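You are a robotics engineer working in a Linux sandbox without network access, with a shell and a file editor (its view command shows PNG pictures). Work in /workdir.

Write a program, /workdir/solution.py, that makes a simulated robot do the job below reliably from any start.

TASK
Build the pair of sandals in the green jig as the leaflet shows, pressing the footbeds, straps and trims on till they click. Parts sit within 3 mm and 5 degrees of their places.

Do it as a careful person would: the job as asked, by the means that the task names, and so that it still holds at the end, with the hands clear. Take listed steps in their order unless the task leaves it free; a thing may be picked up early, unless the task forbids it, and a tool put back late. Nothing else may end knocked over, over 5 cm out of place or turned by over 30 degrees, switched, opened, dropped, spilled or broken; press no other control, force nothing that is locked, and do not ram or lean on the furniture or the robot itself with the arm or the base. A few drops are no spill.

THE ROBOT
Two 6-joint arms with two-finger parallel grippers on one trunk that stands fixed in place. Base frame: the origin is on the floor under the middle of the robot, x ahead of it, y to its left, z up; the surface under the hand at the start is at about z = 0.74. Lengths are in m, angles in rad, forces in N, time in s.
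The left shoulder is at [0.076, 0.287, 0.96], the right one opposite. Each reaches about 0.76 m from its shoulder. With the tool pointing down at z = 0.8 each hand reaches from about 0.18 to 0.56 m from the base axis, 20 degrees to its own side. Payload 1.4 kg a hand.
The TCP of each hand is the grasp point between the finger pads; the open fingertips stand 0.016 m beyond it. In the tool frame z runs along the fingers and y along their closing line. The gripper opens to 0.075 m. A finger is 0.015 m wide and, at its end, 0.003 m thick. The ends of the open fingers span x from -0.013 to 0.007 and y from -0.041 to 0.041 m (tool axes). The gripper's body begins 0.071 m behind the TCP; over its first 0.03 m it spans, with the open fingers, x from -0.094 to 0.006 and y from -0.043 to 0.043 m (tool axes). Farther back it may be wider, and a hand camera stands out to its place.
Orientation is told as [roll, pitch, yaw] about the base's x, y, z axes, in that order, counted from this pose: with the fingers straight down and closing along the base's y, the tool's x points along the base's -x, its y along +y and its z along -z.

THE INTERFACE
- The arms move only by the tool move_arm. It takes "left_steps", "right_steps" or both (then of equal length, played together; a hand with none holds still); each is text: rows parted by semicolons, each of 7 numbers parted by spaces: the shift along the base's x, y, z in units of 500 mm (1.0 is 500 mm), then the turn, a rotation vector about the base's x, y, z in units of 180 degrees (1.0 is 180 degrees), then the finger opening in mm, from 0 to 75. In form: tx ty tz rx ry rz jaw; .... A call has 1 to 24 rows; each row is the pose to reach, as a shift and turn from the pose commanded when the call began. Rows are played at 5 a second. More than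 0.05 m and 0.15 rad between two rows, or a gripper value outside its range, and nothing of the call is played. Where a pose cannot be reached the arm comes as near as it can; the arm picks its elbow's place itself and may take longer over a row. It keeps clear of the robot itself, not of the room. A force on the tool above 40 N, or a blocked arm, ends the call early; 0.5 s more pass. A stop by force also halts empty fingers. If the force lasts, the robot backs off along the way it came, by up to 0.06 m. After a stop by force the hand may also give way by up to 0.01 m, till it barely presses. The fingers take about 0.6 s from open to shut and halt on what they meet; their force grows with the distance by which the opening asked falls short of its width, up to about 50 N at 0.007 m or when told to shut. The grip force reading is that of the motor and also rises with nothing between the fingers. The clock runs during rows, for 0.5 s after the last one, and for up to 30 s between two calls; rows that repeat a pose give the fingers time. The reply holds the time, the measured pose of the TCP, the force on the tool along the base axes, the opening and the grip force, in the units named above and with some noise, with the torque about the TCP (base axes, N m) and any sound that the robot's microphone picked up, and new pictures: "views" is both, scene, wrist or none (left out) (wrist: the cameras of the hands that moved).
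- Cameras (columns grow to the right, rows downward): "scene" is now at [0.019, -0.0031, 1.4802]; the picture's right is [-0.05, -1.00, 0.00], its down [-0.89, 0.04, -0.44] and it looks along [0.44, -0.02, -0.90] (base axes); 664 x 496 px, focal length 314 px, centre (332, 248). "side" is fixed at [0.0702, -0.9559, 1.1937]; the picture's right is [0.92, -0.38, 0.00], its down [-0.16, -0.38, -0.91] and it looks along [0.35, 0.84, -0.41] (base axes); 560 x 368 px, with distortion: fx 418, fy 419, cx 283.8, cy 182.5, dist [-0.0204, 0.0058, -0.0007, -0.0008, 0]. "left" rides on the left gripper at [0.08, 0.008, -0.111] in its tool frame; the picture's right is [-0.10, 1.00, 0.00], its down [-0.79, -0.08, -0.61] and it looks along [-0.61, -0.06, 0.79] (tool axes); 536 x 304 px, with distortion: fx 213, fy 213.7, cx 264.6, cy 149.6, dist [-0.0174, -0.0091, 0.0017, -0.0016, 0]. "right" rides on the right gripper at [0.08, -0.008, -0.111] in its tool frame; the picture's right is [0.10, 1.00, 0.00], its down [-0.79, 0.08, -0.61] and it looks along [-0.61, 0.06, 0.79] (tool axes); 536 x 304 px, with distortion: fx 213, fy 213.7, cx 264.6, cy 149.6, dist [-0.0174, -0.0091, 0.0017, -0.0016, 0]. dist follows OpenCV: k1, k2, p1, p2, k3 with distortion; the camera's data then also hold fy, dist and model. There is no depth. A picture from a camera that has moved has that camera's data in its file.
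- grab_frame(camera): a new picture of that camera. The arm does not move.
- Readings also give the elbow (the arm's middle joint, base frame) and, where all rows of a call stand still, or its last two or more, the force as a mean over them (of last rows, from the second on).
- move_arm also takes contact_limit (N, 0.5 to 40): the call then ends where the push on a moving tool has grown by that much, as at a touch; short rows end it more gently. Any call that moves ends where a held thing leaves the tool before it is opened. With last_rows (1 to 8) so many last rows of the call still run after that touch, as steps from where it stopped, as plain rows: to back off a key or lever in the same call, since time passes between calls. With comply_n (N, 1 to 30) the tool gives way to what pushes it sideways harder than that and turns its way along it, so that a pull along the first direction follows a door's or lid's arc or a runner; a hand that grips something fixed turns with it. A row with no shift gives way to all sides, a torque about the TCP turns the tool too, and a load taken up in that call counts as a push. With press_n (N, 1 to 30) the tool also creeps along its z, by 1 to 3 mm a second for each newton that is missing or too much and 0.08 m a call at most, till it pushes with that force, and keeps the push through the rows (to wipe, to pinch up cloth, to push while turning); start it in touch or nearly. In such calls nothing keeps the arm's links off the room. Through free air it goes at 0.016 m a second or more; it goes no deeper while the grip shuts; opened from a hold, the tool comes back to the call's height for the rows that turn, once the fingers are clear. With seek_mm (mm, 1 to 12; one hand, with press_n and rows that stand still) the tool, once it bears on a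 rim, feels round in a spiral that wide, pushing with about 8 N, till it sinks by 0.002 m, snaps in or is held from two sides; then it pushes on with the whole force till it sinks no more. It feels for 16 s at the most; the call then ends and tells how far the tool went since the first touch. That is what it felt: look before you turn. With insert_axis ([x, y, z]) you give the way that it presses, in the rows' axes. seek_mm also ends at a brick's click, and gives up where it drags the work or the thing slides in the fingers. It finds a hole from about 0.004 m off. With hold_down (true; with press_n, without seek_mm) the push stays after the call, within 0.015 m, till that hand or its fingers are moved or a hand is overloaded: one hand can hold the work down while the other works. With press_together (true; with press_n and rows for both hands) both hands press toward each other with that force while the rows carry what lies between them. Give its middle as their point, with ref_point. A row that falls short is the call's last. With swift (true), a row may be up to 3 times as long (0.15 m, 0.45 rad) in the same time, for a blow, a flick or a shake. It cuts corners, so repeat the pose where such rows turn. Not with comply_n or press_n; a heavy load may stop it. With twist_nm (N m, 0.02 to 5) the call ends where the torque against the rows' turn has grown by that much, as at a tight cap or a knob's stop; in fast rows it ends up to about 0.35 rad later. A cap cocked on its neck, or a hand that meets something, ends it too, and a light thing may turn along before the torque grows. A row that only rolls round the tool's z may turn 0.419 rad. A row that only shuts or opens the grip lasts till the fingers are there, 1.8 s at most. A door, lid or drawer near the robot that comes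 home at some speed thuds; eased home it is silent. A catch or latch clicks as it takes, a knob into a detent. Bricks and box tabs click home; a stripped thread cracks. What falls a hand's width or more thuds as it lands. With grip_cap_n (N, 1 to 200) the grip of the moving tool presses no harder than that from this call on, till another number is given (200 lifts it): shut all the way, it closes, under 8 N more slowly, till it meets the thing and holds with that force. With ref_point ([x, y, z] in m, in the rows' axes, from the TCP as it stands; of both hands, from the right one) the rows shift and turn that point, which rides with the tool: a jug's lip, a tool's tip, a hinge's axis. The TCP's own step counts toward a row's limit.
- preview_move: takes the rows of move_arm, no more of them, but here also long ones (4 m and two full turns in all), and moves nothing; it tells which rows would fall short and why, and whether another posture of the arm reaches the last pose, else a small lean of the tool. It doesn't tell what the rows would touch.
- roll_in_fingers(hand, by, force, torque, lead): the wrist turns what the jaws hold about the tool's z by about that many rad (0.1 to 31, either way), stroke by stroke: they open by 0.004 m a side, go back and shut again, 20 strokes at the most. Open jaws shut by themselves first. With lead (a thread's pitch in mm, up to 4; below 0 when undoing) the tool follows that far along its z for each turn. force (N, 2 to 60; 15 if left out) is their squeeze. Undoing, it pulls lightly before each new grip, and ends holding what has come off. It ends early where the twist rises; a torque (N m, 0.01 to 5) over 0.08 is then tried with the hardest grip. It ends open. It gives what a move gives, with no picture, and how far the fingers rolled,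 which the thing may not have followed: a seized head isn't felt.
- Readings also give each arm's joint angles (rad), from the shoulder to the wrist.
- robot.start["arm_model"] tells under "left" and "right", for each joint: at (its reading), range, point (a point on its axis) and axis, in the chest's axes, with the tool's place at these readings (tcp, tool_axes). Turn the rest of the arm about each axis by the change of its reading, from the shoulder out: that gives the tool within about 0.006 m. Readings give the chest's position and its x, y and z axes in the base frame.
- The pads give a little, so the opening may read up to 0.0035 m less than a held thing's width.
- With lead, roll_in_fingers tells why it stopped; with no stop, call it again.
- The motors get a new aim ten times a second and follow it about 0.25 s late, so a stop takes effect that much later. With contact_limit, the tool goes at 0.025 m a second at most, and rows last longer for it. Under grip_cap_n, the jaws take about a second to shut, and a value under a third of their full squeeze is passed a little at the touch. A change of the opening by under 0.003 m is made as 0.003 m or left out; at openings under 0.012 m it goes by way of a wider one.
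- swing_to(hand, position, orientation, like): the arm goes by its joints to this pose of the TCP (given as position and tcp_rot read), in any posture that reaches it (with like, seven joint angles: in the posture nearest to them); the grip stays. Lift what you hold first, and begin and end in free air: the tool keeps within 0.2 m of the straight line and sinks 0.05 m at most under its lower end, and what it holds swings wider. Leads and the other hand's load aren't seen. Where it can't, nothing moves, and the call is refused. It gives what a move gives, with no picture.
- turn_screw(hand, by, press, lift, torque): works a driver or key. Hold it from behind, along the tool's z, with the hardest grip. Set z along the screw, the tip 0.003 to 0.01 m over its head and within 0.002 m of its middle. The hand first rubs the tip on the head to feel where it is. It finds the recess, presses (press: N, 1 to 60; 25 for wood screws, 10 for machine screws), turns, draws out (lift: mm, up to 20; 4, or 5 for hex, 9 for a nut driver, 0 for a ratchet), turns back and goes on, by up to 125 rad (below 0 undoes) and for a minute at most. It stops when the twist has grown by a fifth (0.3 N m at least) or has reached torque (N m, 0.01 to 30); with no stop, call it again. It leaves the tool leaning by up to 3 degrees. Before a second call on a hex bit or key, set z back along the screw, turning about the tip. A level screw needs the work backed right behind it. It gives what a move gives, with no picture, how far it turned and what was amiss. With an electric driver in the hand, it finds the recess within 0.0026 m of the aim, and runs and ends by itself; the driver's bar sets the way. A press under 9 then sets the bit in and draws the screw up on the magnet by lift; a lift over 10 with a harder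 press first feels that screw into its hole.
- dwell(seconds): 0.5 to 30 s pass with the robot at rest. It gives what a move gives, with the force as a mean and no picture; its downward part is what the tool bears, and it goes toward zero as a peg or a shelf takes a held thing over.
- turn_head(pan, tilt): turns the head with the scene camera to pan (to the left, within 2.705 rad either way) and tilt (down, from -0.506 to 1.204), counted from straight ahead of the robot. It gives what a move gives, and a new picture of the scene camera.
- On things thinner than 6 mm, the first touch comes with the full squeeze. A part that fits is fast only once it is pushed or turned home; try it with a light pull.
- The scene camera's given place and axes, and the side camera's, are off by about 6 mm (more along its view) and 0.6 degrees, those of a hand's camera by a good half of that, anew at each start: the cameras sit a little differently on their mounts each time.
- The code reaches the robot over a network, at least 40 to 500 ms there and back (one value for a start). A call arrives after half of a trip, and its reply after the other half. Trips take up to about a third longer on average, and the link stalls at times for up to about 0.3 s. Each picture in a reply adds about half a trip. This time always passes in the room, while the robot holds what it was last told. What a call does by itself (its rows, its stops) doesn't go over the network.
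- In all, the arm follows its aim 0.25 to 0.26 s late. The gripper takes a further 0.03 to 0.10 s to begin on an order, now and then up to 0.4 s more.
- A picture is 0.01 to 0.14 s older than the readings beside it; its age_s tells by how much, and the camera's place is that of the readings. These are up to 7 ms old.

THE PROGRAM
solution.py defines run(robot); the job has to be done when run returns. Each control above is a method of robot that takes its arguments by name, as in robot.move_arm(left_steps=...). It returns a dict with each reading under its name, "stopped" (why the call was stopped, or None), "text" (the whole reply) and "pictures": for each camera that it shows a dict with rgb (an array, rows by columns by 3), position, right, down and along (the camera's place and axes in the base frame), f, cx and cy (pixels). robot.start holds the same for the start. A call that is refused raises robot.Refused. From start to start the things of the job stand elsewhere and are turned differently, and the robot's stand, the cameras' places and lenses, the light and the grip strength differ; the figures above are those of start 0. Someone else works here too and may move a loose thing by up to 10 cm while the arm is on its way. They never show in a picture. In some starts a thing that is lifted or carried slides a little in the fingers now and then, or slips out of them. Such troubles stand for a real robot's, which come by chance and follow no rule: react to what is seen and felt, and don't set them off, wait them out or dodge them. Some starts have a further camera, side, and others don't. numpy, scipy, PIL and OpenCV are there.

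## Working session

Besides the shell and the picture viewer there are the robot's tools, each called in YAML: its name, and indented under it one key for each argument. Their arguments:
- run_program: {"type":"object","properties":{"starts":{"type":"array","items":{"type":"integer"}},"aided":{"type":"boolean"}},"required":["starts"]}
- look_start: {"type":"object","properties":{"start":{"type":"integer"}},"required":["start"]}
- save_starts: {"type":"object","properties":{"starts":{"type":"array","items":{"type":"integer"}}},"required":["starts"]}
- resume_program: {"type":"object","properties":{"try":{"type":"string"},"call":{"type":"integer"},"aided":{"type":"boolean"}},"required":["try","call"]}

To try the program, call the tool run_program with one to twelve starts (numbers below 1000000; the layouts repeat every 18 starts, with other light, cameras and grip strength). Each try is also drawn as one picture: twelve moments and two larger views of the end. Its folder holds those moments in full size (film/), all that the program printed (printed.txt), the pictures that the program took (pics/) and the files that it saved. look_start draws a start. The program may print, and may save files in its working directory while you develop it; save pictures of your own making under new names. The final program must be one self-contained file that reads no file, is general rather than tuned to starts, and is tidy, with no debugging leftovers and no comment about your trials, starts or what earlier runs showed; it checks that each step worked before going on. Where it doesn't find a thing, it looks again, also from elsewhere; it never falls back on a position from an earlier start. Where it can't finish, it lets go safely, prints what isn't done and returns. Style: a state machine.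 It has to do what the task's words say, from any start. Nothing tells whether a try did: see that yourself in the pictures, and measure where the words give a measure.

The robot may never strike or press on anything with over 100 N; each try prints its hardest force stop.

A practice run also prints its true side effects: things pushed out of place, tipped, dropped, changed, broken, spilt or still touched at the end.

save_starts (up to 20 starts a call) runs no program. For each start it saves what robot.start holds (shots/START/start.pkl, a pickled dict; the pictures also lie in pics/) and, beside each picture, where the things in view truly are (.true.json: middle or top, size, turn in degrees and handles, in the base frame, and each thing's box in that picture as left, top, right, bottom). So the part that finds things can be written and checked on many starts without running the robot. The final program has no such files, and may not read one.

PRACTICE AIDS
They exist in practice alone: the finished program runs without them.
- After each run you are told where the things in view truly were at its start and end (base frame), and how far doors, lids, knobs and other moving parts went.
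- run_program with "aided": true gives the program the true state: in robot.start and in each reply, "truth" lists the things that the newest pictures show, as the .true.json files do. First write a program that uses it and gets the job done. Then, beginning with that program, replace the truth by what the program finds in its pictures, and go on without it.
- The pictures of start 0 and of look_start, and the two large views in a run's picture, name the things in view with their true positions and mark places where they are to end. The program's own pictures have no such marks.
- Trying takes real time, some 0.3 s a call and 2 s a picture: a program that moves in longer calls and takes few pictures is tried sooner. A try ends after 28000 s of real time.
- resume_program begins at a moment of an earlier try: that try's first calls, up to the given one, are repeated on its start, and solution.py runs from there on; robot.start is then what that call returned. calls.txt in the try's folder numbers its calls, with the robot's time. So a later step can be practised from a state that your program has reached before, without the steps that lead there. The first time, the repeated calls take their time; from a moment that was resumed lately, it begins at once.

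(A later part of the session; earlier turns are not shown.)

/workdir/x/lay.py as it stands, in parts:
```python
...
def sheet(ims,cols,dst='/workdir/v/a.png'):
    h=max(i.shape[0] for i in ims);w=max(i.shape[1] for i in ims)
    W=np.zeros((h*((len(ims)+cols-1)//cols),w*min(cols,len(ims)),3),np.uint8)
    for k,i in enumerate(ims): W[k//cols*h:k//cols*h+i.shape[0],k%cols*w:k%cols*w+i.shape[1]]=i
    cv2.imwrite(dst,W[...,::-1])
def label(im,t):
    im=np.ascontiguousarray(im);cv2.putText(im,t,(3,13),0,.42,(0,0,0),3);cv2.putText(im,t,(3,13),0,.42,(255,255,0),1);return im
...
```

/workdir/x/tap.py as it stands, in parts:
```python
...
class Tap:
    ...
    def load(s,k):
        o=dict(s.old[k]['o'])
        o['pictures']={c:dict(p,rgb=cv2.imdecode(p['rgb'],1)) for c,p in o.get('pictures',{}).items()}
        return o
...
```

```bash
cd /workdir; t(){ grep -v "bear_down" runs/034_start$1/trace.txt | awk -v a=$2 -v b=$3 '$1>=a && $1<=b' | cut -c1-150; }; t 134 140 250 | grep -v "lift\|release\|align\|insert\|fit find\|fit locate\|recover" | head -90
```

```text
 140  278s search missing  cpu 4
 140  278s search missing  cpu 0
 140  278s choose STRAY cork side -1 arm -1 at [472.7   3.  778.7] tilt 18 rss 179 cpu 0
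 145  294s approach  cpu 1
 150  299s     lower [-0.9  0.1 -1.  -3.   0.2  2.3]
 153  304s take  cpu 0
 158  311s !! inspect the cork is not held as it should be
 158  311s inspect  cpu 0
 160  314s search missing cork cpu 3
 162  321s search missing cork cpu 4
 164  327s search missing cork cpu 3
 166  335s search missing cork cpu 4
 168  342s search missing cork cpu 4
 170  351s search missing  cpu 4
 170  351s search missing  cpu 0
 170  351s choose STRAY cork side -1 arm -1 at [472.3  -4.7 780.5] tilt 34 rss 179 cpu 0
 172  357s approach  cpu 1
 177  362s     lower [-1.   0.2 -1.   0.4 -1.6  4.9]
 180  367s take  cpu 0
 186  376s !! inspect test drop of the cork at [517.3 -85.7 864.4]
 186  376s inspect fit w=0.0 cpu 1
 190  381s !! inspect the cork is not held as it should be
 190  381s inspect  cpu 0
 192  384s     fit review 0.70 383 [ -1.2   3.   -0.    0.2  -0.2 -10.7]
 192  384s search missing  cpu 4
 192  384s search missing  cpu 0
 192  384s choose STRAY cork side -1 arm -1 at [496.8 -72.9 776.6] tilt 25 rss 361 cpu 0
 194  389s approach  cpu 1
 198  394s     lower [-1.1  0.   0.1  5.7 -4.2 -1.1]
 205  408s !! take the right hand has missed the cork
 205  408s take  cpu 0
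 207  411s search missing  cpu 3
 207  411s search missing  cpu 0
 207  411s choose STRAY cork side -1 arm -1 at [506.3 -71.8 766.6] tilt 29 rss 361 cpu 0
 209  416s approach  cpu 1
 213  420s     lower [-0.1  0.9  0.9  2.1 -1.5  3.1]
 216  424s take  cpu 0
 218  426s inspect fit w=56.1 cpu 0
 221  429s     measure [-1.2  2.1 38.4  2.5 10.7 17.2] aim [0. 0.]
 221  429s bring  cpu 0
 223  430s     measure [-0.1 -0.2 32.4  8.   4.1 -1.1] aim [0. 0.]
 227  434s     measure [ 0.2 -0.3 16.2 -0.1 -3.9 -4.4] aim [0. 0.]
 231  439s verify [-0.5  0.4 -0.1 -6.7 -2.6  0.1] cpu 0
 231  439s search missing  cpu 0
 231  439s choose cork side 1 arm -1 at [ 497.6 -343.1  750. ] tilt 20 rss 361 cpu 0
 233  443s approach  cpu 1
 236  446s     lower [ 0.   0.8 -0.2  0.2 -1.5  3.4]
 239  451s take  cpu 0
 241  453s inspect fit w=55.8 cpu 0
 244  458s     measure [ 0.2  0.1 39.4  9.4 59.4 -3.1] aim [0. 0.]
 244  458s bring  cpu 0
 248  460s     measure [-0.4 -1.2 30.6 -7.  -2.8 -0.3] aim [0. 0.]
```

```bash
cd /workdir; t(){ grep -v "bear_down" runs/034_start$1/trace.txt | awk -v a=$2 -v b=$3 '$1>=a && $1<=b' | cut -c1-150; }; t 134 250 330 | grep -v "lift\|release\|align\|insert\|fit find \|fit locate\|recover" | head -60; echo; t 129 140 300 | grep -v "lift\|release\|align\|insert\|fit find \|fit locate\|recover" | head -70
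```

```text
 251  464s     fit find_sandal 0.00 0 [0. 0. 0. 0. 0. 0.]
 251  464s     measure [  0.4  -0.2  21.8   3.7 -11.4  -1.4] aim [0. 0.]
 252  466s withdraw  cpu 0
 254  466s     fit find_sandal 0.00 0 [0. 0. 0. 0. 0. 0.]
 254  466s     measure [-1.  -1.3 31.1 -3.7  1.4  0.2] aim [-1.2  0. ]
 260  472s     fit find_sandal 0.00 0 [0. 0. 0. 0. 0. 0.]
 260  472s     measure [-1.8 -1.9 18.6 -4.2  8.2 -3.9] aim [-1.2  0. ]
 264  477s     fit find_in_place 0.89 407 [-0.2 -0.   0.1 -0.9 -0.3  0.2]
 264  477s verify [-1.  -1.1  0.5  6.3  1.6 -5.2] cpu 0
 264  477s search missing  cpu 0
 264  477s choose footbed side -1 arm -1 at [ 458.4 -499.4  745.4] tilt 10 rss 361 cpu 0
 266  482s approach  cpu 1
 268  484s     fit find_lying 0.70 774 [-0.  -1.2  0.1 -0.9 -2.4 -1.8]
 271  487s     lower [-0.3 -1.6 -0.3 -4.2 -1.5 -0.6]
 274  491s take  cpu 0
 276  493s inspect fit w=55.8 cpu 0
 280  501s !! bring test drop of the footbed at [457.3 -36.7 820.1]
 280  501s bring  cpu 0
 284  506s !! inspect the footbed is not held as it should be
 284  506s inspect  cpu 0
 286  509s     fit review 0.16 398 [  1.9  -0.   -0.   -0.    0.  -37.7]
 286  509s search missing footbed ankle cpu 3
 288  517s search missing ankle cpu 4
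 290  524s search missing  cpu 3
 290  524s search missing  cpu 0
 290  524s choose STRAY footbed side -1 arm 1 at [456.4 -32.9 769.5] tilt 19 rss 361 cpu 0
 294  538s approach  cpu 1
 297  541s     fit find_lying 0.65 527 [  0.5  -2.4   1.8  -3.7   0.9 -20.7]
 299  543s     lower [-0.6  0.3 -1.8  4.7  3.8  1. ]
 302  548s take  cpu 0
 304  549s inspect fit w=55.8 cpu 1
 308  555s !! bring test drop of the footbed at [458.3 -37.1 821.9]
 308  555s bring  cpu 0
 312  561s !! inspect the footbed is not held as it should be
 312  561s inspect  cpu 0
 314  564s search missing  cpu 3
 314  564s search missing  cpu 0
 314  564s choose footbed side 1 arm 1 at [559.9 525.4 745.4] tilt 20 rss 361 cpu 3
 316  574s approach  cpu 1
 316  574s choose footbed side 1 arm 1 at [554.4 518.8 745.4] tilt 20 rss 361 cpu 3
 318  579s approach  cpu 1
 322  582s     fit find_lying 0.70 772 [-1.3  1.1  2.2  4.3 -0.1  4. ]
 324  585s     lower [-0.3 -0.3  0.1  0.1  1.3 -0.2]
 327  589s take  cpu 0
 329  591s inspect fit w=55.8 cpu 0

 140  301s     fit find_sandal 0.00 0 [0. 0. 0. 0. 0. 0.]
 140  301s     measure [-0.1  1.  15.2 -0.   3.4 -1.6] aim [0. 0.]
 144  307s     fit find_in_place 0.85 523 [ 0.1  0.1 -0.   4.5  0.2 -0.1]
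 144  307s verify [ 0.5  0.7 -0.7 12.1 -0.2 -4.6] cpu 0
 144  307s search missing  cpu 0
 144  307s choose cork side 1 arm -1 at [ 477.9 -297.1  750. ] tilt 20 rss 184 cpu 0
 148  319s approach  cpu 1
 150  321s     fit find_lying 0.90 585 [ 0.5  0.6 -0.5 -1.6 -3.2 -0.1]
 151  323s     lower [-1.4 -1.  -0.8 -1.1 -0.3 -0.2]
 154  328s take  cpu 0
 156  330s inspect fit w=55.6 cpu 0
 160  337s !! bring test drop of the cork at [498.3 -91.4 951.8]
 160  337s bring  cpu 0
 164  343s !! inspect the cork is not held as it should be
 164  343s inspect  cpu 0
 166  347s search missing  cpu 2
 166  347s search missing  cpu 0
 166  347s choose cork side 1 arm -1 at [ 489.9 -188.7  750. ] tilt 37 rss 184 cpu 0
 168  352s approach  cpu 1
 170  355s     fit find_lying 0.90 657 [ 0.4  0.1 -0.4 -2.  -2.4 -0.2]
 171  356s     lower [-0.5 -0.4  0.3 -0.7  4.6  1.6]
 174  362s take  cpu 0
 176  363s inspect fit w=55.6 cpu 0
 180  371s !! bring test drop of the cork at [457.9  80.9 819.5]
 180  371s bring  cpu 0
 184  378s !! inspect the cork is not held as it should be
 184  378s inspect  cpu 0
 186  382s search missing  cpu 4
 186  382s search missing  cpu 0
 186  382s choose STRAY cork side 1 arm 1 at [455.4 -43.4 759.3] tilt 6 rss 184 cpu 0
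 191  399s approach  cpu 1
 193  402s     fit find_lying 0.52 156 [ 0.2 -0.6 -0.   0.5 -0.1  4.9]
 194  404s     lower [-0.2  1.3 -1.4 -1.1  1.1  1.7]
 198  410s take  cpu 0
 204  423s !! inspect there is no way to go on with the cork
 204  423s inspect  cpu 3
 206  427s search missing cork cpu 4
 208  434s search missing cork cpu 4
 210  440s search missing  cpu 4
 210  440s search missing  cpu 0
 210  440s choose STRAY cork side 1 arm 1 at [455.7  81.5 767.8] tilt 1 rss 362 cpu 0
 212  446s approach  cpu 1
 214  449s     fit find_lying 0.98 504 [ 0.3 -0.  -0.4  2.3 -6.6  1.4]
 215  450s     lower [ 0.  -0.2  0.8 -3.9  0.1  3.8]
 218  455s take  cpu 0
 220  457s inspect fit w=56.4 cpu 0
 223  460s     fit find_sandal 0.00 0 [0. 0. 0. 0. 0. 0.]
 223  460s     measure [ 0.4 -0.1 38.8  1.   3.4  1. ] aim [0. 0.]
 223  460s bring  cpu 0
 225  461s     fit find_sandal 0.00 0 [0. 0. 0. 0. 0. 0.]
 225  461s     measure [-0.2  0.2 33.5  0.1 -5.3  1.8] aim [0. 0.]
 229  466s     fit find_sandal 0.00 0 [0. 0. 0. 0. 0. 0.]
 229  466s     measure [-1.2 -0.5 14.4 -3.1  8.4  2. ] aim [0. 0.]
 233  472s     fit find_in_place 0.96 461 [-0.  -0.   0.  -2.6 -0.1  0. ]
 233  472s verify [-0.9 -0.5  0.2 -5.7  3.4  3.6] cpu 0
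 233  472s search missing  cpu 0
 233  472s choose footbed side 1 arm 1 at [568.9 492.1 745.4] tilt 20 rss 362 cpu 0
 235  476s approach  cpu 1
 238  479s     fit find_lying 0.65 789 [-0.1  1.   0.5  1.4 -1.   1.7]
 239  481s     lower [ 0.  -1.1  0.7 -0.5 -4.1 -1.5]
 242  486s take  cpu 0
 244  487s inspect fit w=55.6 cpu 0
 247  492s     fit find_sandal 0.00 0 [0. 0. 0. 0. 0. 0.]
 247  492s     measure [-1.9  0.9 18.2  0.8  8.5 -0.1] aim [0. 0.]
 247  492s bring  cpu 0
 250  495s     fit find_sandal 0.00 0 [0. 0. 0. 0. 0. 0.]
 250  495s     measure [ 0.5  0.  13.   1.7  3.2  0.8] aim [0. 0.]
 255  500s     fit find_sandal 0.00 0 [0. 0. 0. 0. 0. 0.]
 255  500s     measure [-0.8  0.2  1.7 -0.7  3.7  1. ] aim [0. 0.]
 260  508s press snaps 1 cpu 0
```

```bash
cd /workdir/x && cat > ends.py <<'E'
# ends.py run starts... : last head picture, cropped to the bench
from lay import *
ims=[]
for s in sys.argv[2:]:
    log=pickle.load(open('/workdir/runs/%s_start%s/log.pkl'%(sys.argv[1],s),'rb'))
    k=max(i for i,e in enumerate(log) if 'scene' in (e['o'].get('pictures') or {}))
    im=cv2.imdecode(log[k]['o']['pictures']['scene']['rgb'],1)[165:345,90:574]
    ims.append(label(cv2.resize(im,None,fx=1.6,fy=1.6,interpolation=cv2.INTER_CUBIC),'%s %d'%(s,k)))
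sheet(ims,2)
E
python3 ends.py 034 126 127 128 130 132 133 135 137; python3 - <<'E'
import pickle
log=pickle.load(open('/workdir/runs/034_start126/log.pkl','rb'))
e=[e for e in log if e['o'].get('truth')][-1];print(e['o']['truth'][:30] if isinstance(e['o']['truth'],list) else e['o']['truth'])
E
grep -c "find_sandal 0.00" /workdir/runs/03[1-3]_start1{0,11,15,16}/trace.txt 2>/dev/null; grep -c "find_sandal" /workdir/runs/03[1-3]_start1{0,11,15,16}/trace.txt 2>/dev/null
```

```text
[{'name': 'left outsole', 'centre': [0.45, 0.029, 0.765], 'size': [0.086, 0.235, 0.035], 'yaw': -90.0, 'tilt': 0, 'foot_top_z': [0.748, 0.783]}, {'name': 'left cork platform', 'centre': [0.451, 0.029, 0.767], 'size': [0.086, 0.235, 0.02], 'yaw': -90.0, 'tilt': 0, 'foot_top_z': [0.757, 0.777]}, {'name': 'right outsole', 'centre': [0.45, -0.089, 0.765], 'size': [0.086, 0.235, 0.035], 'yaw': -90.0, 'tilt': 0, 'foot_top_z': [0.748, 0.783]}, {'name': 'right cork platform', 'centre': [0.45, -0.089, 0.767], 'size': [0.086, 0.235, 0.02], 'yaw': -90.0, 'tilt': 0, 'foot_top_z': [0.757, 0.777]}, {'name': 'left footbed', 'centre': [0.45, 0.029, 0.783], 'size': [0.086, 0.235, 0.011], 'yaw': -90.0, 'tilt': 0, 'foot_top_z': [0.777, 0.788]}, {'name': 'toe strap', 'centre': [0.522, 0.028, 0.801], 'size': [0.065, 0.024, 0.042], 'yaw': -90.0, 'tilt': 0, 'foot_top_z': [0.78, 0.822]}, {'name': 'leather flower', 'centre': [0.287, 0.079, 0.745], 'size': [0.027, 0.027, 0.01], 'yaw': 137.0, 'tilt': 0, 'foot_top_z': [0.74, 0.749]}, {'name': 'instep strap', 'centre': [0.34, 0.24, 0.767], 'size': [0.063, 0.026, 0.058], 'yaw': -172.0, 'tilt': 155, 'foot_top_z': [0.728, 0.807]}, {'name': 'dress buckle', 'centre': [0.236, -0.057, 0.744], 'size': [0.034, 0.029, 0.009], 'yaw': -48.0, 'tilt': 0, 'foot_top_z': [0.74, 0.749]}, {'name':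 'ankle strap', 'centre': [0.227, 0.324, 0.751], 'size': [0.062, 0.022, 0.076], 'yaw': -97.0, 'tilt': 90, 'foot_top_z': [0.74, 0.762]}, {'name': 'dome stud', 'centre': [0.23, -0.117, 0.746], 'size': [0.016, 0.016, 0.012], 'yaw': 153.0, 'tilt': 0, 'foot_top_z': [0.74, 0.752]}, {'name': 'right footbed', 'centre': [0.45, -0.089, 0.783], 'size': [0.086, 0.235, 0.011], 'yaw': -90.0, 'tilt': 0, 'foot_top_z': [0.777, 0.788]}, {'name': 'toe strap', 'centre': [0.521, -0.088, 0.801], 'size': [0.065, 0.024, 0.042], 'yaw': -90.0, 'tilt': 0, 'foot_top_z': [0.78, 0.822]}, {'name': 'leather flower', 'centre': [0.25, -0.193, 0.745], 'size': [0.027, 0.027, 0.01], 'yaw': -96.0, 'tilt': 0, 'foot_top_z': [0.74, 0.749]}, {'name': 'instep strap', 'centre': [0.476, -0.088, 0.809], 'size': [0.063, 0.026, 0.058], 'yaw': 90.0, 'tilt': 0, 'foot_top_z': [0.78, 0.838]}, {'name': 'dress buckle', 'centre': [0.293, -0.115, 0.744], 'size': [0.034, 0.029, 0.009], 'yaw': 89.0, 'tilt': 0, 'foot_top_z': [0.74, 0.749]}]
/workdir/runs/031_start10/trace.txt:16
/workdir/runs/032_start111/trace.txt:0
/workdir/runs/033_start111/trace.txt:12
/workdir/runs/032_start115/trace.txt:11
/workdir/runs/032_start116/trace.txt:14
/workdir/runs/033_start116/trace.txt:13
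/workdir/runs/031_start10/trace.txt:72
/workdir/runs/032_start111/trace.txt:0
/workdir/runs/033_start111/trace.txt:56
/workdir/runs/032_start115/trace.txt:66
/workdir/runs/032_start116/trace.txt:19
/workdir/runs/033_start116/trace.txt:56
```

View /workdir/v/a.png

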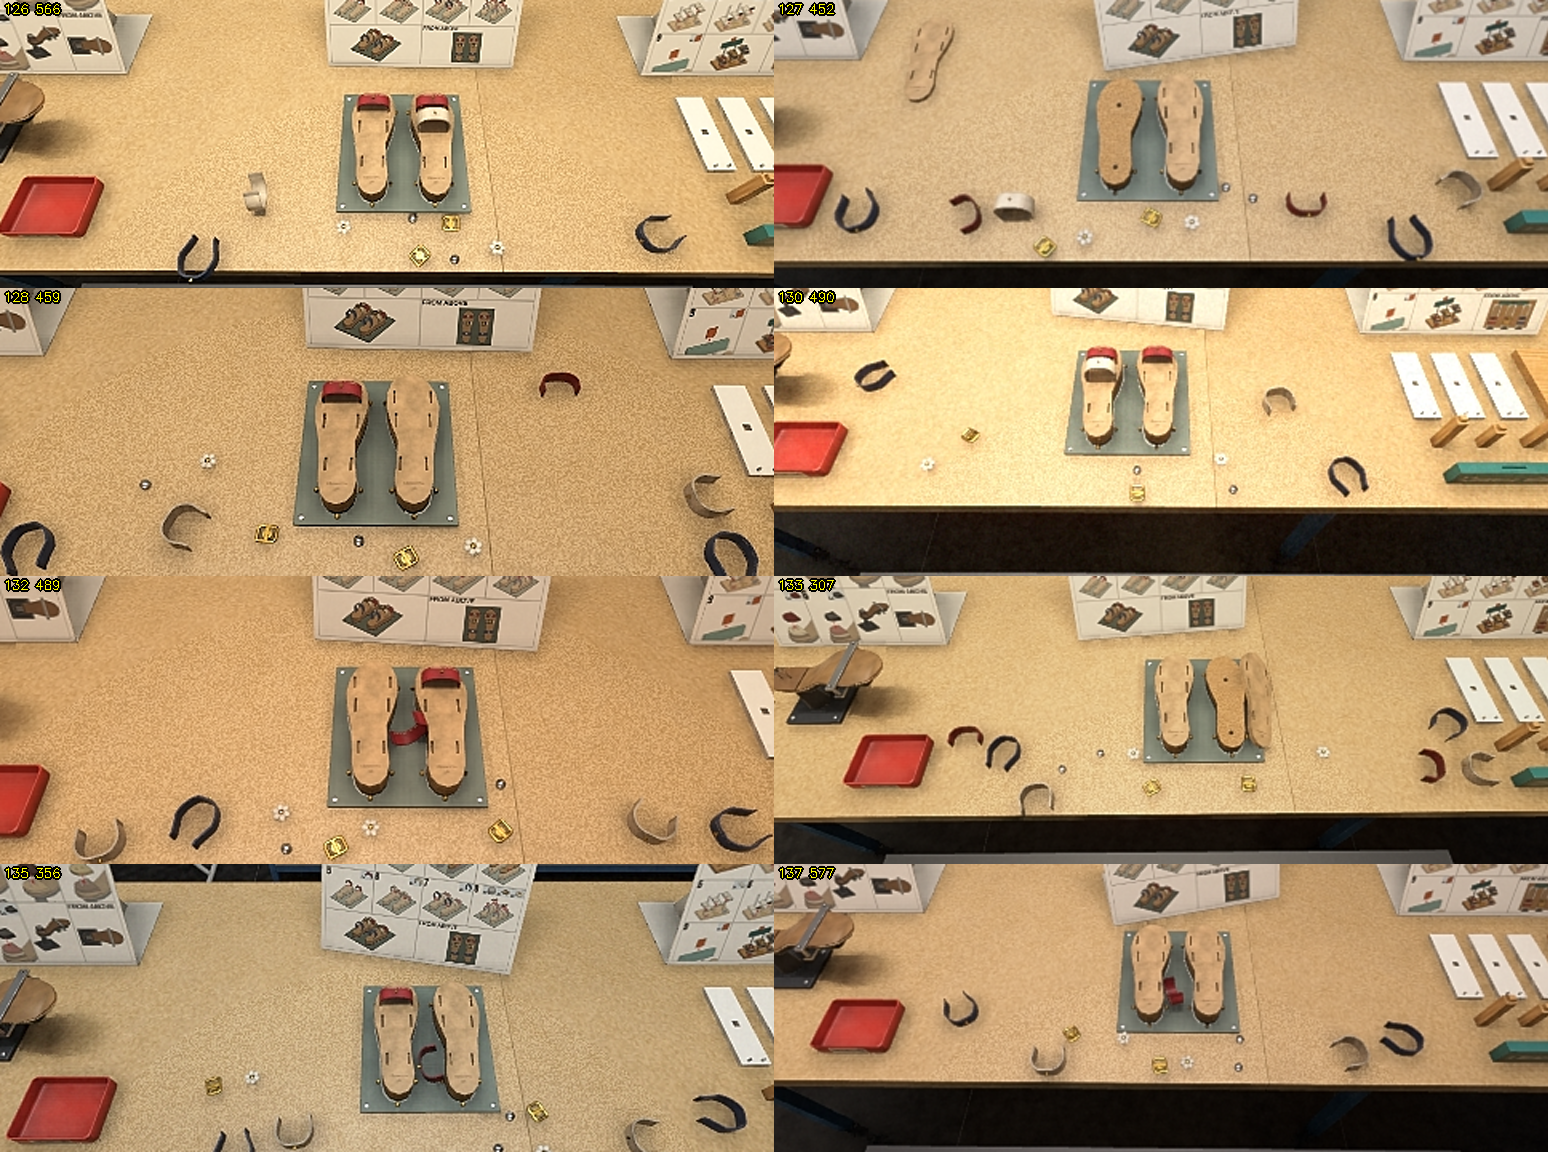

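```bash
cd /workdir; t(){ echo "== $1"; grep -v "bear_down\|    fit\|measure\|recover" runs/034_start$1/trace.txt | awk -v a=$2 -v b=$3 '$1>=a && $1<=b' | cut -c1-130 | sed 's/rss.*//' | head -${4:-14}; }; t 126 556 999 8; t 128 448 999 8; t 130 483 999 8; t 131 169 999 8; t 132 404 999 20; t 133 300 999 8; t 135 281 999 24; t 136 347 999 30; t 137 392 460 40
```

```text
== 126
 556 1085s !! inspect the instep is not held as it should be
 556 1085s inspect  cpu 0
 558 1089s search missing instep cpu 5
 560 1098s search missing  cpu 5
 560 1098s search missing  cpu 0
 563 1111s !! choose no instep is found within reach
 563 1111s choose  
 563 1111s search missing  cpu 0
== 128
 448  706s !! inspect the toe is not held as it should be
 448  706s inspect  cpu 0
 450  710s search missing toe cpu 5
 453  722s search missing  cpu 5
 453  722s search missing  cpu 0
 456  733s !! choose no toe is found within reach
 456  733s choose  
 456  733s search missing  cpu 0
== 130
 483  876s !! inspect the instep is not held as it should be
 483  876s inspect  cpu 0
 485  879s search missing  cpu 6
 485  879s search missing  cpu 0
 487  891s !! choose no instep is found within reach
 487  891s choose  
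 487  891s search missing  cpu 0
 488  891s !! choose no instep is found within reach
== 131
 169  329s !! inspect the cork is not held as it should be
 169  329s inspect  cpu 0
 171  332s search missing  cpu 4
 171  332s search missing  cpu 0
 174  349s !! choose no cork is found within reach
 174  349s choose  
 174  349s search missing  cpu 0
 175  349s !! choose no cork is found within reach
== 132
 404  724s !! inspect the toe is not held as it should be
 404  724s inspect  cpu 0
 406  726s search missing toe cpu 5
 408  736s search missing toe cpu 5
 410  745s search missing toe cpu 5
 412  754s search missing toe cpu 6
 414  765s search missing toe cpu 5
 416  775s search missing toe cpu 6
 418  784s search missing toe cpu 5
 420  793s search missing toe cpu 6
 422  804s search missing toe cpu 4
 424  813s search missing toe cpu 3
 426  819s search missing toe cpu 5
 428  828s search missing toe cpu 2
 428  828s search missing toe cpu 0
 428  828s choose toe side -1 arm -1 at [ 300.7 -253.7  752. ] tilt 0 
 430  834s approach  cpu 1
 434  839s     lower [-0.9 -0.5 -1.7  2.1  3.3  2.3]
 437  843s take  cpu 0
 438  845s lift  cpu 0
== 133
 300  531s !! inspect the footbed is not held as it should be
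 300  531s inspect  cpu 0
 302  534s search missing  cpu 2
 302  534s search missing  cpu 0
 304  543s !! choose no footbed is found within reach
 304  543s choose  
 304  543s search missing  cpu 0
 305  543s !! choose no footbed is found within reach
== 135
 281  580s !! inspect the toe is not held as it should be
 281  580s inspect  cpu 0
 283  584s search missing toe cpu 5
 285  592s search missing  cpu 5
 285  592s search missing  cpu 0
 285  592s choose STRAY toe side 1 arm -1 at [324.3  54.8 757.2] tilt 1 
 287  601s approach  cpu 1
 291  607s     lower [ 0.1  0.5  0.3 -2.1 -1.9  1.6]
 299  621s !! take the right hand has missed the toe
 299  621s take  cpu 0
 301  624s search missing  cpu 2
 301  624s search missing  cpu 0
 301  624s choose toe side 1 arm -1 at [324.   62.9 752.1] tilt 15 
 303  630s approach  cpu 1
 303  630s choose STRAY toe side 1 arm -1 at [327.9  58.9 751.5] tilt 13 
 305  635s approach  cpu 1
 305  635s choose STRAY toe side 1 arm -1 at [325.1  54.5 757.2] tilt 13 
 307  639s approach  cpu 1
 310  644s     lower [-0.2  0.5  0.1 -2.2 -0.1  2.3]
 313  648s take  cpu 0
 314  650s lift  cpu 0
 315  650s inspect pass w=3.0 cpu 1
 332  687s hand_over  cpu 1
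 333  687s inspect fit w=63.1 cpu 0
== 136
 347  562s !! inspect the toe is not held as it should be
 347  562s inspect  cpu 0
 349  567s search missing toe cpu 5
 351  576s search missing toe cpu 5
 353  584s search missing toe cpu 5
 355  592s search missing  cpu 6
 355  592s search missing  cpu 0
 355  592s choose STRAY toe side -1 arm -1 at [ 258.4 -111.   763.6] tilt 2 
 357  600s approach  cpu 1
 360  604s     lower [-1.5 -0.8 -0.  -0.9  1.6 -1.3]
 363  608s take  cpu 0
 364  609s lift  cpu 0
 369  618s !! inspect the toe is not held as it should be
 369  618s inspect  cpu 1
 371  623s search missing toe cpu 5
 373  631s search missing toe cpu 5
 375  640s search missing toe cpu 5
 377  648s search missing toe cpu 6
 379  657s search missing toe cpu 5
 381  664s search missing toe cpu 5
 383  672s search missing toe cpu 6
 385  683s search missing toe cpu 7
 388  696s search missing toe cpu 6
 392  712s search missing toe cpu 3
 394  720s search missing toe cpu 4
 397  731s search missing toe cpu 3
 397  731s search missing toe cpu 0
 397  731s choose toe side -1 arm 1 at [228.8 410.7 752.1] tilt 15 
 399  738s approach  cpu 1
 402  741s     lower [ 0.3 -1.   0.9  3.4 -2.3 -7.7]
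== 137
 392  650s !! inspect the toe is not held as it should be
 392  650s inspect  cpu 0
 394  654s search missing toe cpu 6
 396  662s search missing toe cpu 6
 398  670s search missing toe cpu 6
 400  680s search missing toe cpu 5
 402  688s search missing toe cpu 6
 404  698s search missing toe cpu 5
 406  705s search missing toe cpu 5
 408  713s search missing toe cpu 4
 410  722s search missing toe cpu 5
 413  736s search missing toe cpu 5
 415  746s search missing toe cpu 5
 417  755s search missing toe cpu 5
 417  755s search missing toe cpu 0
 417  755s choose toe side -1 arm 1 at [ 383.7 -248.5  752. ] tilt 42 
 419  764s approach  cpu 1
 424  769s     lower [ 0.6  1.5 -2.5  3.   2.7  2.3]
 427  773s take  cpu 0
 428  775s lift  cpu 0
 429  775s inspect pass w=2.7 cpu 1
 443  803s hand_over  cpu 1
 444  803s inspect fit w=63.6 cpu 0
 448  810s !! bring test drop of the toe at [ 618.4 -103.2  822.1]
 448  810s bring  cpu 0
 452  816s !! inspect the toe is not held as it should be
 452  816s inspect  cpu 0
 454  819s search missing toe cpu 5
 456  827s search missing toe cpu 5
 458  836s search missing toe cpu 4
 460  846s search missing toe cpu 4
```

```bash
cd /workdir; cat src/e_vision.py; sed -n 1,111p src/c_mesh.py; cat x/rp.py x/dev.py
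```

```text
# ---------------------------------------------------------------- fitting shapes to pictures

STEP = 0.5
TEMPLATE = np.arange(-3.25, 3.3, STEP)
CHANNELS = np.array([[1, 1, 1], [6, -6, 0], [0, 6, -6]]) / 3


class Picture:
    """One camera picture with its lens, its pose and the gripper parts that stand before it."""

    def __init__(self, data):
        self.rgb = np.asarray(data["rgb"], np.float32)
        self.size = np.array(self.rgb.shape[1::-1])
        self.focal = np.array([data["f"], data.get("fy", data["f"])], float)
        self.centre = np.array([data["cx"], data["cy"]], float)
        self.lens = np.array(data.get("dist", np.zeros(5)), float)
        axes = np.c_[data["right"], data["down"], data["along"]]
        self.pose = pose(Rotation.from_matrix(axes).as_matrix(), data["position"])
        self.blocked = np.zeros(self.rgb.shape[:2], np.uint8)

    def pixels(self, local):
        """Pixels of points told in the camera's frame."""
        x, y = np.moveaxis(np.clip(local[..., :2] / np.maximum(local[..., 2:], 1e-3), -1.7, 1.7), -1, 0)
        k1, k2, p1, p2, _ = self.lens
        r = np.minimum(x * x + y * y, 2.8)
        gain = 1 + k1 * r + k2 * r * r
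        return np.stack([x * gain + 2 * p1 * x * y + p2 * (r + 2 * x * x),
                         y * gain + p1 * (r + 2 * y * y) + 2 * p2 * x * y], -1) * self.focal + self.centre

    def project(self, points):
        return self.pixels(apply(invert(self.pose), points))

    def shows(self, points, margin=4):
        local = apply(invert(self.pose), points)
        return self.sees(self.pixels(local), margin) & (local[..., 2] > 0.03)

    def sees(self, pixels, margin=2):
        inside = ((pixels >= margin) & (pixels <= self.size - 1 - margin)).all(-1)
        u, v = np.moveaxis(np.clip(np.rint(pixels), 0, self.size - 1).astype(int), -1, 0)
        return inside & (self.blocked[v, u] == 0)

    def block(self, points, margin):
        """Leaves out what lies behind the convex hull of these points."""
        local = apply(invert(self.pose), points)
        if (local[:, 2] > 0.02).sum() > 2:
            hull = cv2.convexHull(np.rint(self.pixels(local[local[:, 2] > 0.02])).astype(np.int32))
            cv2.fillConvexPoly(self.blocked, hull, 1)
            cv2.polylines(self.blocked, [hull], True, 1, 2 * margin + 1)

    def without(self, bodies):
        """A copy in which these bodies are left out."""
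        other = copy.copy(self)
        other.blocked = self.blocked.copy()
        for shape, placement in bodies:
            other.block(apply(placement, shape.points), 3)
        return other

    def grain(self, point):
        """The size of a pixel at a point."""
        return apply(invert(self.pose), point)[..., 2] / self.focal[0]

    def sample(self, pixels):
        grid = pixels.reshape(len(pixels), -1, 2).astype(np.float32)
        values = cv2.remap(self.rgb, grid, None, cv2.INTER_LINEAR, borderMode=cv2.BORDER_REPLICATE)
        return values.reshape(*pixels.shape[:-1], 3)


def cast(camera, bodies, rays):
    """Inverse depth and expected colour along rays (x, y, 1) of a camera; the bench lies behind all."""
    corners, colours = [], []
    for shape, placement in bodies:
        corners.append(apply(invert(camera) @ placement, shape.points)[shape.faces])
        colours.append(shape.shades(placement, camera[:3, 3]))
    corners, colours = np.vstack(corners), np.vstack(colours)
    volume = np.linalg.det(corners)
    keep = (volume < -1e-14) & (corners[..., 2].max(1) > 0.01)
    corners, colours, volume = corners[keep], colours[keep], volume[keep]
    flat = corners[..., :2] / np.maximum(corners[..., 2:], 1e-4)
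    low, high = flat.min(1), flat.max(1)
    weights = np.cross(np.roll(corners, -1, 1), np.roll(corners, -2, 1)) / volume[:, None, None]
    nearness, seen = np.zeros(len(rays)), np.ones((len(rays), 3))
    cells = np.floor(rays[:, :2] / 0.15) @ (1000, 1)
    for cell in np.unique(cells):
        chosen = np.flatnonzero(cells == cell)
        bundle = rays[chosen]
        near = np.flatnonzero(((high >= bundle[:, :2].min(0)) & (low <= bundle[:, :2].max(0))).all(1))
        if len(near):
            a, b, c = (bundle @ weights[near, k].T for k in range(3))
            hits = np.where((a >= 0) & (b >= 0) & (c >= 0), a + b + c, 0)
            nearness[chosen] = hits.max(1)
            seen[chosen] = np.where(nearness[chosen, None] > 0, colours[near[hits.argmax(1)]], 1)
    return nearness, seen


class Contour:
    """Points on the visible edges of bodies, and how well the picture shows each edge beside its point.

    Where the light is unknown, as in a hand's shadow, any change of colour counts as an edge.
    """

    def __init__(self, picture, bodies, others=(), count=350, shaded=False):
        self.picture, self.shaded = picture, shaded
        ends, index = self.edges(bodies)
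        spans = norm(np.diff(picture.pixels(ends), axis=1)[:, 0])
        total = np.r_[0, np.cumsum(spans)]
        pitch = max(1.5, total[-1] / count)
        marks = np.arange(pitch / 2, total[-1], pitch)
        edge = np.searchsorted(total, marks) - 1
        share = (marks - total[edge]) / spans[edge]
        direction = ends[edge, 1] - ends[edge, 0]
        local = ends[edge, 0] + direction * share[:, None]
        pixels = picture.pixels(local)
        tangent = picture.pixels(local + direction * 0.01) - pixels
        tangent /= np.maximum(norm(tangent), 1e-9)[:, None]
        self.local, self.pixels, self.normal = local, pixels, tangent[:, ::-1] * (1, -1)
        self.source = np.c_[index[edge], share]
        self.pitch = pitch
        self.keep(picture.sees(pixels, 4) & (local[:, 2] > 0.03) & (norm(tangent) > 0.5))
        if len(self.local):
            self.expect([*bodies, *others])

    def edges(self, bodies):
        ends, index = [], []
        for number, (shape, placement) in enumerate(bodies):
            relative = invert(self.picture.pose) @ placement
            local = apply(relative, shape.points)
            facing = ((shape.normals @ relative[:3, :3].T) * local[shape.faces[:, 0]]).sum(1) < 0
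            first, second = facing[shape.edge_faces].T
            drawn = (first != second) | (shape.sharp & first)
            drawn &= local[shape.edges, 2].max(1) > 0.03
            ends.append(local[shape.edges[drawn]])
            index.append(np.c_[np.full(drawn.sum(), number), shape.edges[drawn]])
        return np.vstack(ends), np.vstack(index)

    def keep(self, chosen):
        for name in ("local", "pixels", "normal", "source"):
            setattr(self, name, getattr(self, name)[chosen])

    def expect(self, bodies):
        """Drops hidden points, and keeps the change of colour that is due across each of the others."""
        rays = self.local / self.local[:, 2:]
        nearness, _ = cast(self.picture.pose, bodies, rays)
        shown = nearness < 1 / (self.local[:, 2] - 1 * MM)
        self.keep(shown)
        self.worth = np.ones(shown.sum())
        if self.shaded:
            return
        across = np.c_[self.normal / self.picture.focal, np.zeros(shown.sum())]
        fans = rays[shown, None] + across[:, None] * TEMPLATE[:, None]
        colours = cast(self.picture.pose, bodies, fans.reshape(-1, 3))[1].reshape(fans.shape)
        slope = ndimage.gaussian_filter1d(colours, 1.0 / STEP, axis=1, order=1, mode="nearest")
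        slope /= colours.mean(1, keepdims=True) + 0.05
        weights = slope @ CHANNELS.T @ CHANNELS * np.exp(-TEMPLATE ** 2 / 10)[:, None]
        power = (weights * slope).sum((1, 2))
        strong = power > 0.003
        self.keep(strong)
        self.template = weights[strong] / power[strong, None, None]
        self.worth = power[strong] / (power[strong] + 0.015)

    def search(self, reach):
        """Rates each place across the edges, and finds the edge-like ones to a part of a pixel."""
        half = int(reach / STEP)
        self.places = np.arange(-half, half + 1) * STEP
        wide = np.arange(-half, half + len(TEMPLATE)) * STEP + TEMPLATE[0]
        line = self.pixels[:, None] + self.normal[:, None] * wide[:, None]
        tangent = self.normal[:, None, ::-1] * (1, -1)
        colours = sum(self.picture.sample(line + tangent * k) for k in (-1.2, 0, 1.2)) / 3
        slope = ndimage.gaussian_filter1d(colours, 0.5 / STEP, axis=1, order=1, mode="nearest")
        slope, light, clear = (np.lib.stride_tricks.sliding_window_view(values, len(TEMPLATE), axis=1)
                               for values in (slope, colours + 10, self.picture.sees(line)))
        light = light.mean(-1)
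        if self.shaded:
            response = 6 * slope @ np.exp(-TEMPLATE ** 2 / 0.3)
            before, match, after = (norm(np.roll(response, k, 1) / light @ CHANNELS.T) for k in (1, 0, -1))
        else:
            response = np.einsum("ntcs,nsc->ntc", slope, self.template)
            before, match, after = ((np.roll(response, k, 1) / light).sum(-1) for k in (1, 0, -1))
        self.open = clear[..., 3:-3].all(-1)
        peak = (match > before) & (match >= after) & (match > 0.2) & self.open
        peak[:, [0, -1]] = False
        self.found = self.places + STEP * np.clip((after - before) / (4 * match - 2 * before - 2 * after + 1e-9), -1, 1)
        self.rating = np.where(peak, np.clip(match / 0.6, 0, 1) * np.clip(3 / np.maximum(match, 1), self.shaded, 1), 0)

    def motion(self, frame):
        """How far each point moves across its edge for small motions of the frame, in pixels."""
        relative = invert(self.picture.pose) @ frame
        arms = apply(invert(relative), self.local)
        slope = np.stack([((self.picture.pixels(self.local + axis * 1e-5) - self.pixels) * self.normal).sum(1)
                          for axis in relative[:3, :3].T], 1) / 1e-5
        return np.c_[slope, np.cross(arms, slope)]


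@dataclass
class Estimate:
    """A pose, its uncertainty about its own axes, and the share of its edges that the picture bears out."""
    pose: np.ndarray
    doubt: np.ndarray
    support: float = 0.0
    length: float = 0.0


def settle(slopes, found, rating, worth, start, pull, widths):
    """Robust least squares from `start`: each point goes to the best edge near where it is due."""
    state, rows = start, np.arange(len(slopes))
    for width in widths:
        misses = found - (slopes @ state)[:, None]
        closeness = rating / (1 + (misses / width) ** 2) ** 2
        best = closeness.argmax(1)
        weights = worth * closeness[rows, best] / max(width, 0.6) ** 2
        information = slopes.T @ (slopes * weights[:, None]) + np.eye(len(state))
        state = np.linalg.solve(information, slopes.T @ (weights * found[rows, best]) + pull)
    agreement = (rating * np.exp(-(found - (slopes @ state)[:, None]) ** 2 / 1.3)).max(1)
    return state, information, agreement


def fit(pictures, bodies, frame, doubt, others=(), rounds=3, count=350, shaded=False):
    """The pose of a frame that carries `bodies`, from its edges in pictures and a prior guess."""
    state = np.zeros(doubt.shape[1])
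    information = np.eye(len(state))
    result = Estimate(frame, doubt)
    for attempt in range(rounds):
        placed = [(shape, result.pose @ placement) for shape, placement in bodies]
        contours = [Contour(picture, placed, others, count, shaded) for picture in pictures]
        contours = [contour for contour in contours if len(contour.local) > 5]
        if not contours:
            return Estimate(frame, doubt)
        slopes = np.vstack([contour.motion(result.pose) for contour in contours]) @ doubt
        reach = np.clip(2.5 * np.percentile(norm(slopes), 90) + 2, 4, 30) if attempt == 0 else 4
        for contour in contours:
            contour.search(reach)
        found, rating, worth, clear = (np.concatenate([getattr(contour, name) for contour in contours])
                                       for name in ("found", "rating", "worth", "open"))
        pitch = np.concatenate([np.full(len(contour.local), contour.pitch) for contour in contours])
        worth = worth * np.minimum(pitch, 5) / 5
        starts = best_guesses(slopes, rating, worth, reach) if reach > 4 else [np.zeros(len(state))]
        widths = (2, 1.5, 1, 1, 0.6, 0.6) if attempt == 0 else (1.2, 0.8, 0.6, 0.5, 0.5)
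        trials = [settle(slopes, found, rating, worth, start, -state, widths) for start in starts]
        step, information, agreement = max(
            trials, key=lambda trial: trial[2] @ worth - 0.25 * np.sum((state + trial[0]) ** 2))
        state = state + step
        judged = clear[:, clear.shape[1] // 2] * worth
        result = Estimate(frame @ from_vector(doubt @ state), doubt,
                          agreement @ judged / max(judged.sum(), 1e-9), judged.sum() * 5)
    result.doubt = doubt @ np.linalg.cholesky(np.linalg.inv(information))
    return result


def best_guesses(slopes, rating, worth, reach):
    """Starting points spread over the prior, chosen by how many edges they meet."""
    strengths, directions = np.linalg.svd(slopes / np.sqrt(len(slopes)), full_matrices=False)[1:]
    loose = directions[strengths > 0.7]
    guesses = np.random.default_rng(0).normal(size=(min(3000, 12 ** len(loose) + 20), len(loose))) * 1.2 @ loose
    guesses[0] = 0
    width = np.clip(reach / 8, 1.0, 3.0)
    soft = np.minimum(ndimage.gaussian_filter1d(rating, width / STEP, axis=1) * 2.5 * width / STEP, 1)
    soft = np.pad(soft - soft.mean(1, keepdims=True), ((0, 0), (1, 1)))
    columns = np.clip(np.rint(guesses @ slopes.T / STEP).astype(int) + soft.shape[1] // 2, 0, soft.shape[1] - 1)
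    scores = soft[np.arange(len(slopes)), columns] @ worth - 0.25 * (guesses ** 2).sum(1)
    chosen = [guesses[0]]
    for guess in guesses[np.argsort(-scores)[:60]]:
        if len(chosen) < 7 and all(np.std(slopes @ (guess - other)) > 1.5 for other in chosen):
            chosen.append(guess)
    return chosen


def hunt(picture, bodies, frame, doubt, enough, others=(), tries=40, shaded=False):
    """Fits from guesses all over a wide prior, till one of them is borne out."""
    guesses = np.random.default_rng(1).normal(size=(tries, doubt.shape[1]))
    guesses[0] = 0
    best = Estimate(frame, doubt)
    for guess in guesses:
        found = fit([picture], bodies, frame @ from_vector(doubt @ guess), doubt * 0.6, others, shaded=shaded)
        if found.support * found.length > best.support * best.length:
            best = found
        if best.support > enough:
            break
    return fit([picture], bodies, best.pose, doubt * 0.6, others, shaded=shaded) if best.support else best


# ---------------------------------------------------------------- surfaces

class Shape:
    """A triangle mesh with a colour for each face, made of lofts and flat marks."""

    def __init__(self, pieces, metal=None):
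        points, faces, colours = [], [], []
        for vertices, triangles, material in pieces:
            faces.append(np.array(triangles) + sum(map(len, points)))
            points.append(vertices)
            colours += [material] * len(triangles)
        self.points, self.faces = np.vstack(points), np.vstack(faces)
        self.colours = np.array([COLOURS[material] for material in colours])
        self.metal, self.shiny = metal, np.array(colours) == str(metal)
        corners = self.points[self.faces]
        normals = np.cross(corners[:, 1] - corners[:, 0], corners[:, 2] - corners[:, 0])
        self.normals = normals / np.maximum(norm(normals), 1e-15)[:, None]
        owners = {}
        for index, face in enumerate(self.faces.tolist()):
            for pair in zip(face, face[1:] + face[:1]):
                owners.setdefault(tuple(sorted(pair)), []).append(index)
        self.edges = np.array(list(owners))
        self.edge_faces = np.array([(found[0], found[-1]) for found in owners.values()])
        first, second = self.edge_faces.T
        self.sharp = (first == second) | ((self.normals[first] * self.normals[second]).sum(1) < 0.6)

    def shades(self, placement, eye):
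        """Each face's colour, lit from above, as a share of the bench's colour; a metal mirrors the room."""
        normals, sight = self.normals @ placement[:3, :3].T, placement[:3, 3] - eye
        rise, top, wall = normals[:, 2:], self.colours[:, 0], self.colours[:, 1]
        shades = np.where(rise > 0, wall + (top - wall) * rise, wall * (1 + 0.3 * rise))
        if self.metal:
            mirrored = (sight[2] - 2 * (normals @ sight) * normals[:, 2])[self.shiny] / norm(sight)
            shades[self.shiny] = np.transpose([np.interp(mirrored, MIRROR_RISES, row) for row in zip(*MIRRORS[self.metal])])
        return shades


def fan(ring):
    """Triangles that fill a simple polygon in the xy plane, by clipping its ears."""
    def area(a, b, c):
        return (b[0] - a[0]) * (c[1] - a[1]) - (b[1] - a[1]) * (c[0] - a[0])

    left = list(range(len(ring)))
    sense = np.sign(sum(area(ring[0], a, b) for a, b in zip(ring[1:], ring[2:])))
    triangles = []
    while len(left) > 3:
        for k in range(len(left)):
            ear = [left[k - 1], left[k], left[(k + 1) % len(left)]]
            a, b, c = ring[ear]
            if sense * area(a, b, c) > 0 and not any(
                    min(sense * area(*side, ring[i]) for side in ((a, b), (b, c), (c, a))) > 0
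                    for i in left if i not in ear):
                break
        triangles.append(ear)
        left.remove(ear[1])
    return np.array(triangles + [left])


def loft(rings, material, capped=True):
    """A solid through rings of equally many points, given in mm."""
    rings = np.array(rings, float) * MM
    count, size = rings.shape[:2]
    cap = fan(rings[0]) if size > 4 else np.array([[0, 1, 2], [0, 2, 3]])
    triangles = [*cap[:, ::-1], *(cap + (count - 1) * size)] if capped else []
    for ring, k in itertools.product(range(count - 1), range(size)):
        a, b = ring * size + k, ring * size + (k + 1) % size
        triangles += [(a, b, b + size), (a, b + size, a + size)]
    points, triangles = rings.reshape(-1, 3), np.array(triangles)
    inside_out = np.linalg.det(points[triangles]).sum() < 0
    return points, triangles[:, ::-1] if inside_out else triangles, material


def level(outline, height):
    return np.c_[outline, np.full(len(outline), height)]


def prism(outline, bottom, top, material):
    return loft([level(outline, bottom), level(outline, top)], material)


def mark(outline, height, material):
    """A flat patch that faces up, just over a surface."""
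    points = level(outline, height + 0.05) * MM
    triangles = fan(points)
    a, b, c = points[triangles[0]]
    return points, triangles if np.cross(b - a, c - a)[2] > 0 else triangles[:, ::-1], material


def circle(radius, centre=(0, 0), corners=12):
    angles = np.arange(corners) * 2 * np.pi / corners
    return np.c_[np.cos(angles), np.sin(angles)] * radius + centre


def rectangle(x0, x1, y0, y1):
    return np.array([(x0, y0), (x1, y0), (x1, y1), (x0, y1)], float)


def turned_solid(profile, centre, material, corners=12):
    """A solid of revolution from (radius, height) pairs."""
    return loft([level(circle(r, centre, corners), z) for r, z in profile], material)


def border(line, width, closed=False):
    """The line moved to its right by `width`, with mitred corners."""
    ends = (line[-1], line[0]) if closed else (2 * line[0] - line[1], 2 * line[-1] - line[-2])
    steps = np.diff(np.vstack([ends[0], line, ends[1]]), axis=0)
    normals = steps[:, ::-1] * (1, -1) / norm(steps)[:, None]
    mitres = (normals[1:] + normals[:-1]) / (1 + (normals[1:] * normals[:-1]).sum(1))[:, None]
    return line + mitres * np.reshape(width, (-1, 1))
# replay(folder,upto) -> (module, job, tap): replays a log with the run's own solution.py; hook(job,tap,S) may patch things
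import sys,os,pickle,importlib.util,hashlib
def load(folder):
    folder='/workdir/runs/'+folder
    spec=importlib.util.spec_from_file_location('sol',folder+'/solution.py');S=importlib.util.module_from_spec(spec);sys.modules['sol']=S;spec.loader.exec_module(S)
    return S,folder
def replay(folder,upto=None,hook=None):
    S,folder=load(folder);tap=S.Tap(None,folder,upto);job=S.Assembly(tap)
    if hook: hook(job,tap,S)
    try: job.run()
    except SystemExit as e: print(e)
    return S,job,tap

# ---- dev helpers
import pickle,time,os
np.set_printoptions(precision=1,suppress=True,linewidth=200)
KIND={'toe strap':'toe','instep strap':'instep','ankle strap':'ankle','leather flower':'flower','dress buckle':'buckle','dome stud':'dome'}
def true_part(t):
    n=t['name'];k=KIND.get(n) or n.split()[1];side=-1 if n.startswith('right') else 1
    T=shift(*t['centre'])@turn(z=(t['yaw']+90)*DEG)
    if k in STRAPS and t['tilt']>45: T=T@turn(z=np.pi)@turn(y=np.pi/2)
    return k,side,T@shift(z=-t['size'][2]/2)
class Tap:
    def __init__(s,robot,replay=None):
        s.r=robot;s.Refused=robot.Refused;s.old=pickle.load(open('/workdir/runs/%s/log.pkl'%replay[0],'rb'))[:replay[1]+1] if replay else []
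        s.start=s.old[0]['o'] if replay else robot.start;s.log=[dict(n='start',a={},o=dict(s.start))];s.last=s.start
    def __getattr__(s,n):
        def f(**a):
            k=len(s.log)
            if k<len(s.old):
                assert s.old[k]['n']==n,(k,n,s.old[k]['n'])
                if s.old[k]['a']!=a: print('replay differs',k)
                o=s.old[k]['o']
            else: o=getattr(s.r,n)(**a)
            s.last=o;s.log.append(dict(n=n,a=a,o=dict(o)));return o
        return f
    def save(s): pickle.dump(s.log,open('log.pkl','wb'))
def draw(P,bodies,r=75,z=3,others=(),centre=None,count=900,shaded=False):
    c=Contour(P,bodies,others,count,shaded)
    u=centre if centre is not None else (c.pixels.min(0)+c.pixels.max(0))/2 if len(c.pixels) else P.centre
    rx,ry=(r,r) if np.isscalar(r) else r
    M=np.array([[-z,0,rx*z+u[0]*z],[0,-z,ry*z+u[1]*z]],float)
    im=cv2.warpAffine(np.clip(P.rgb,0,255).astype(np.uint8),M,(int(2*rx*z),int(2*ry*z)),flags=cv2.INTER_CUBIC)
    if len(c.pixels):
      for p in c.pixels@M[:,:2].T+M[:,2]:
        x,y=np.rint(p).astype(int)
        if 0<=x<im.shape[1] and 0<=y<im.shape[0]: im[y,x]=(0,255,255)
    return im
I4=np.eye(4)
```

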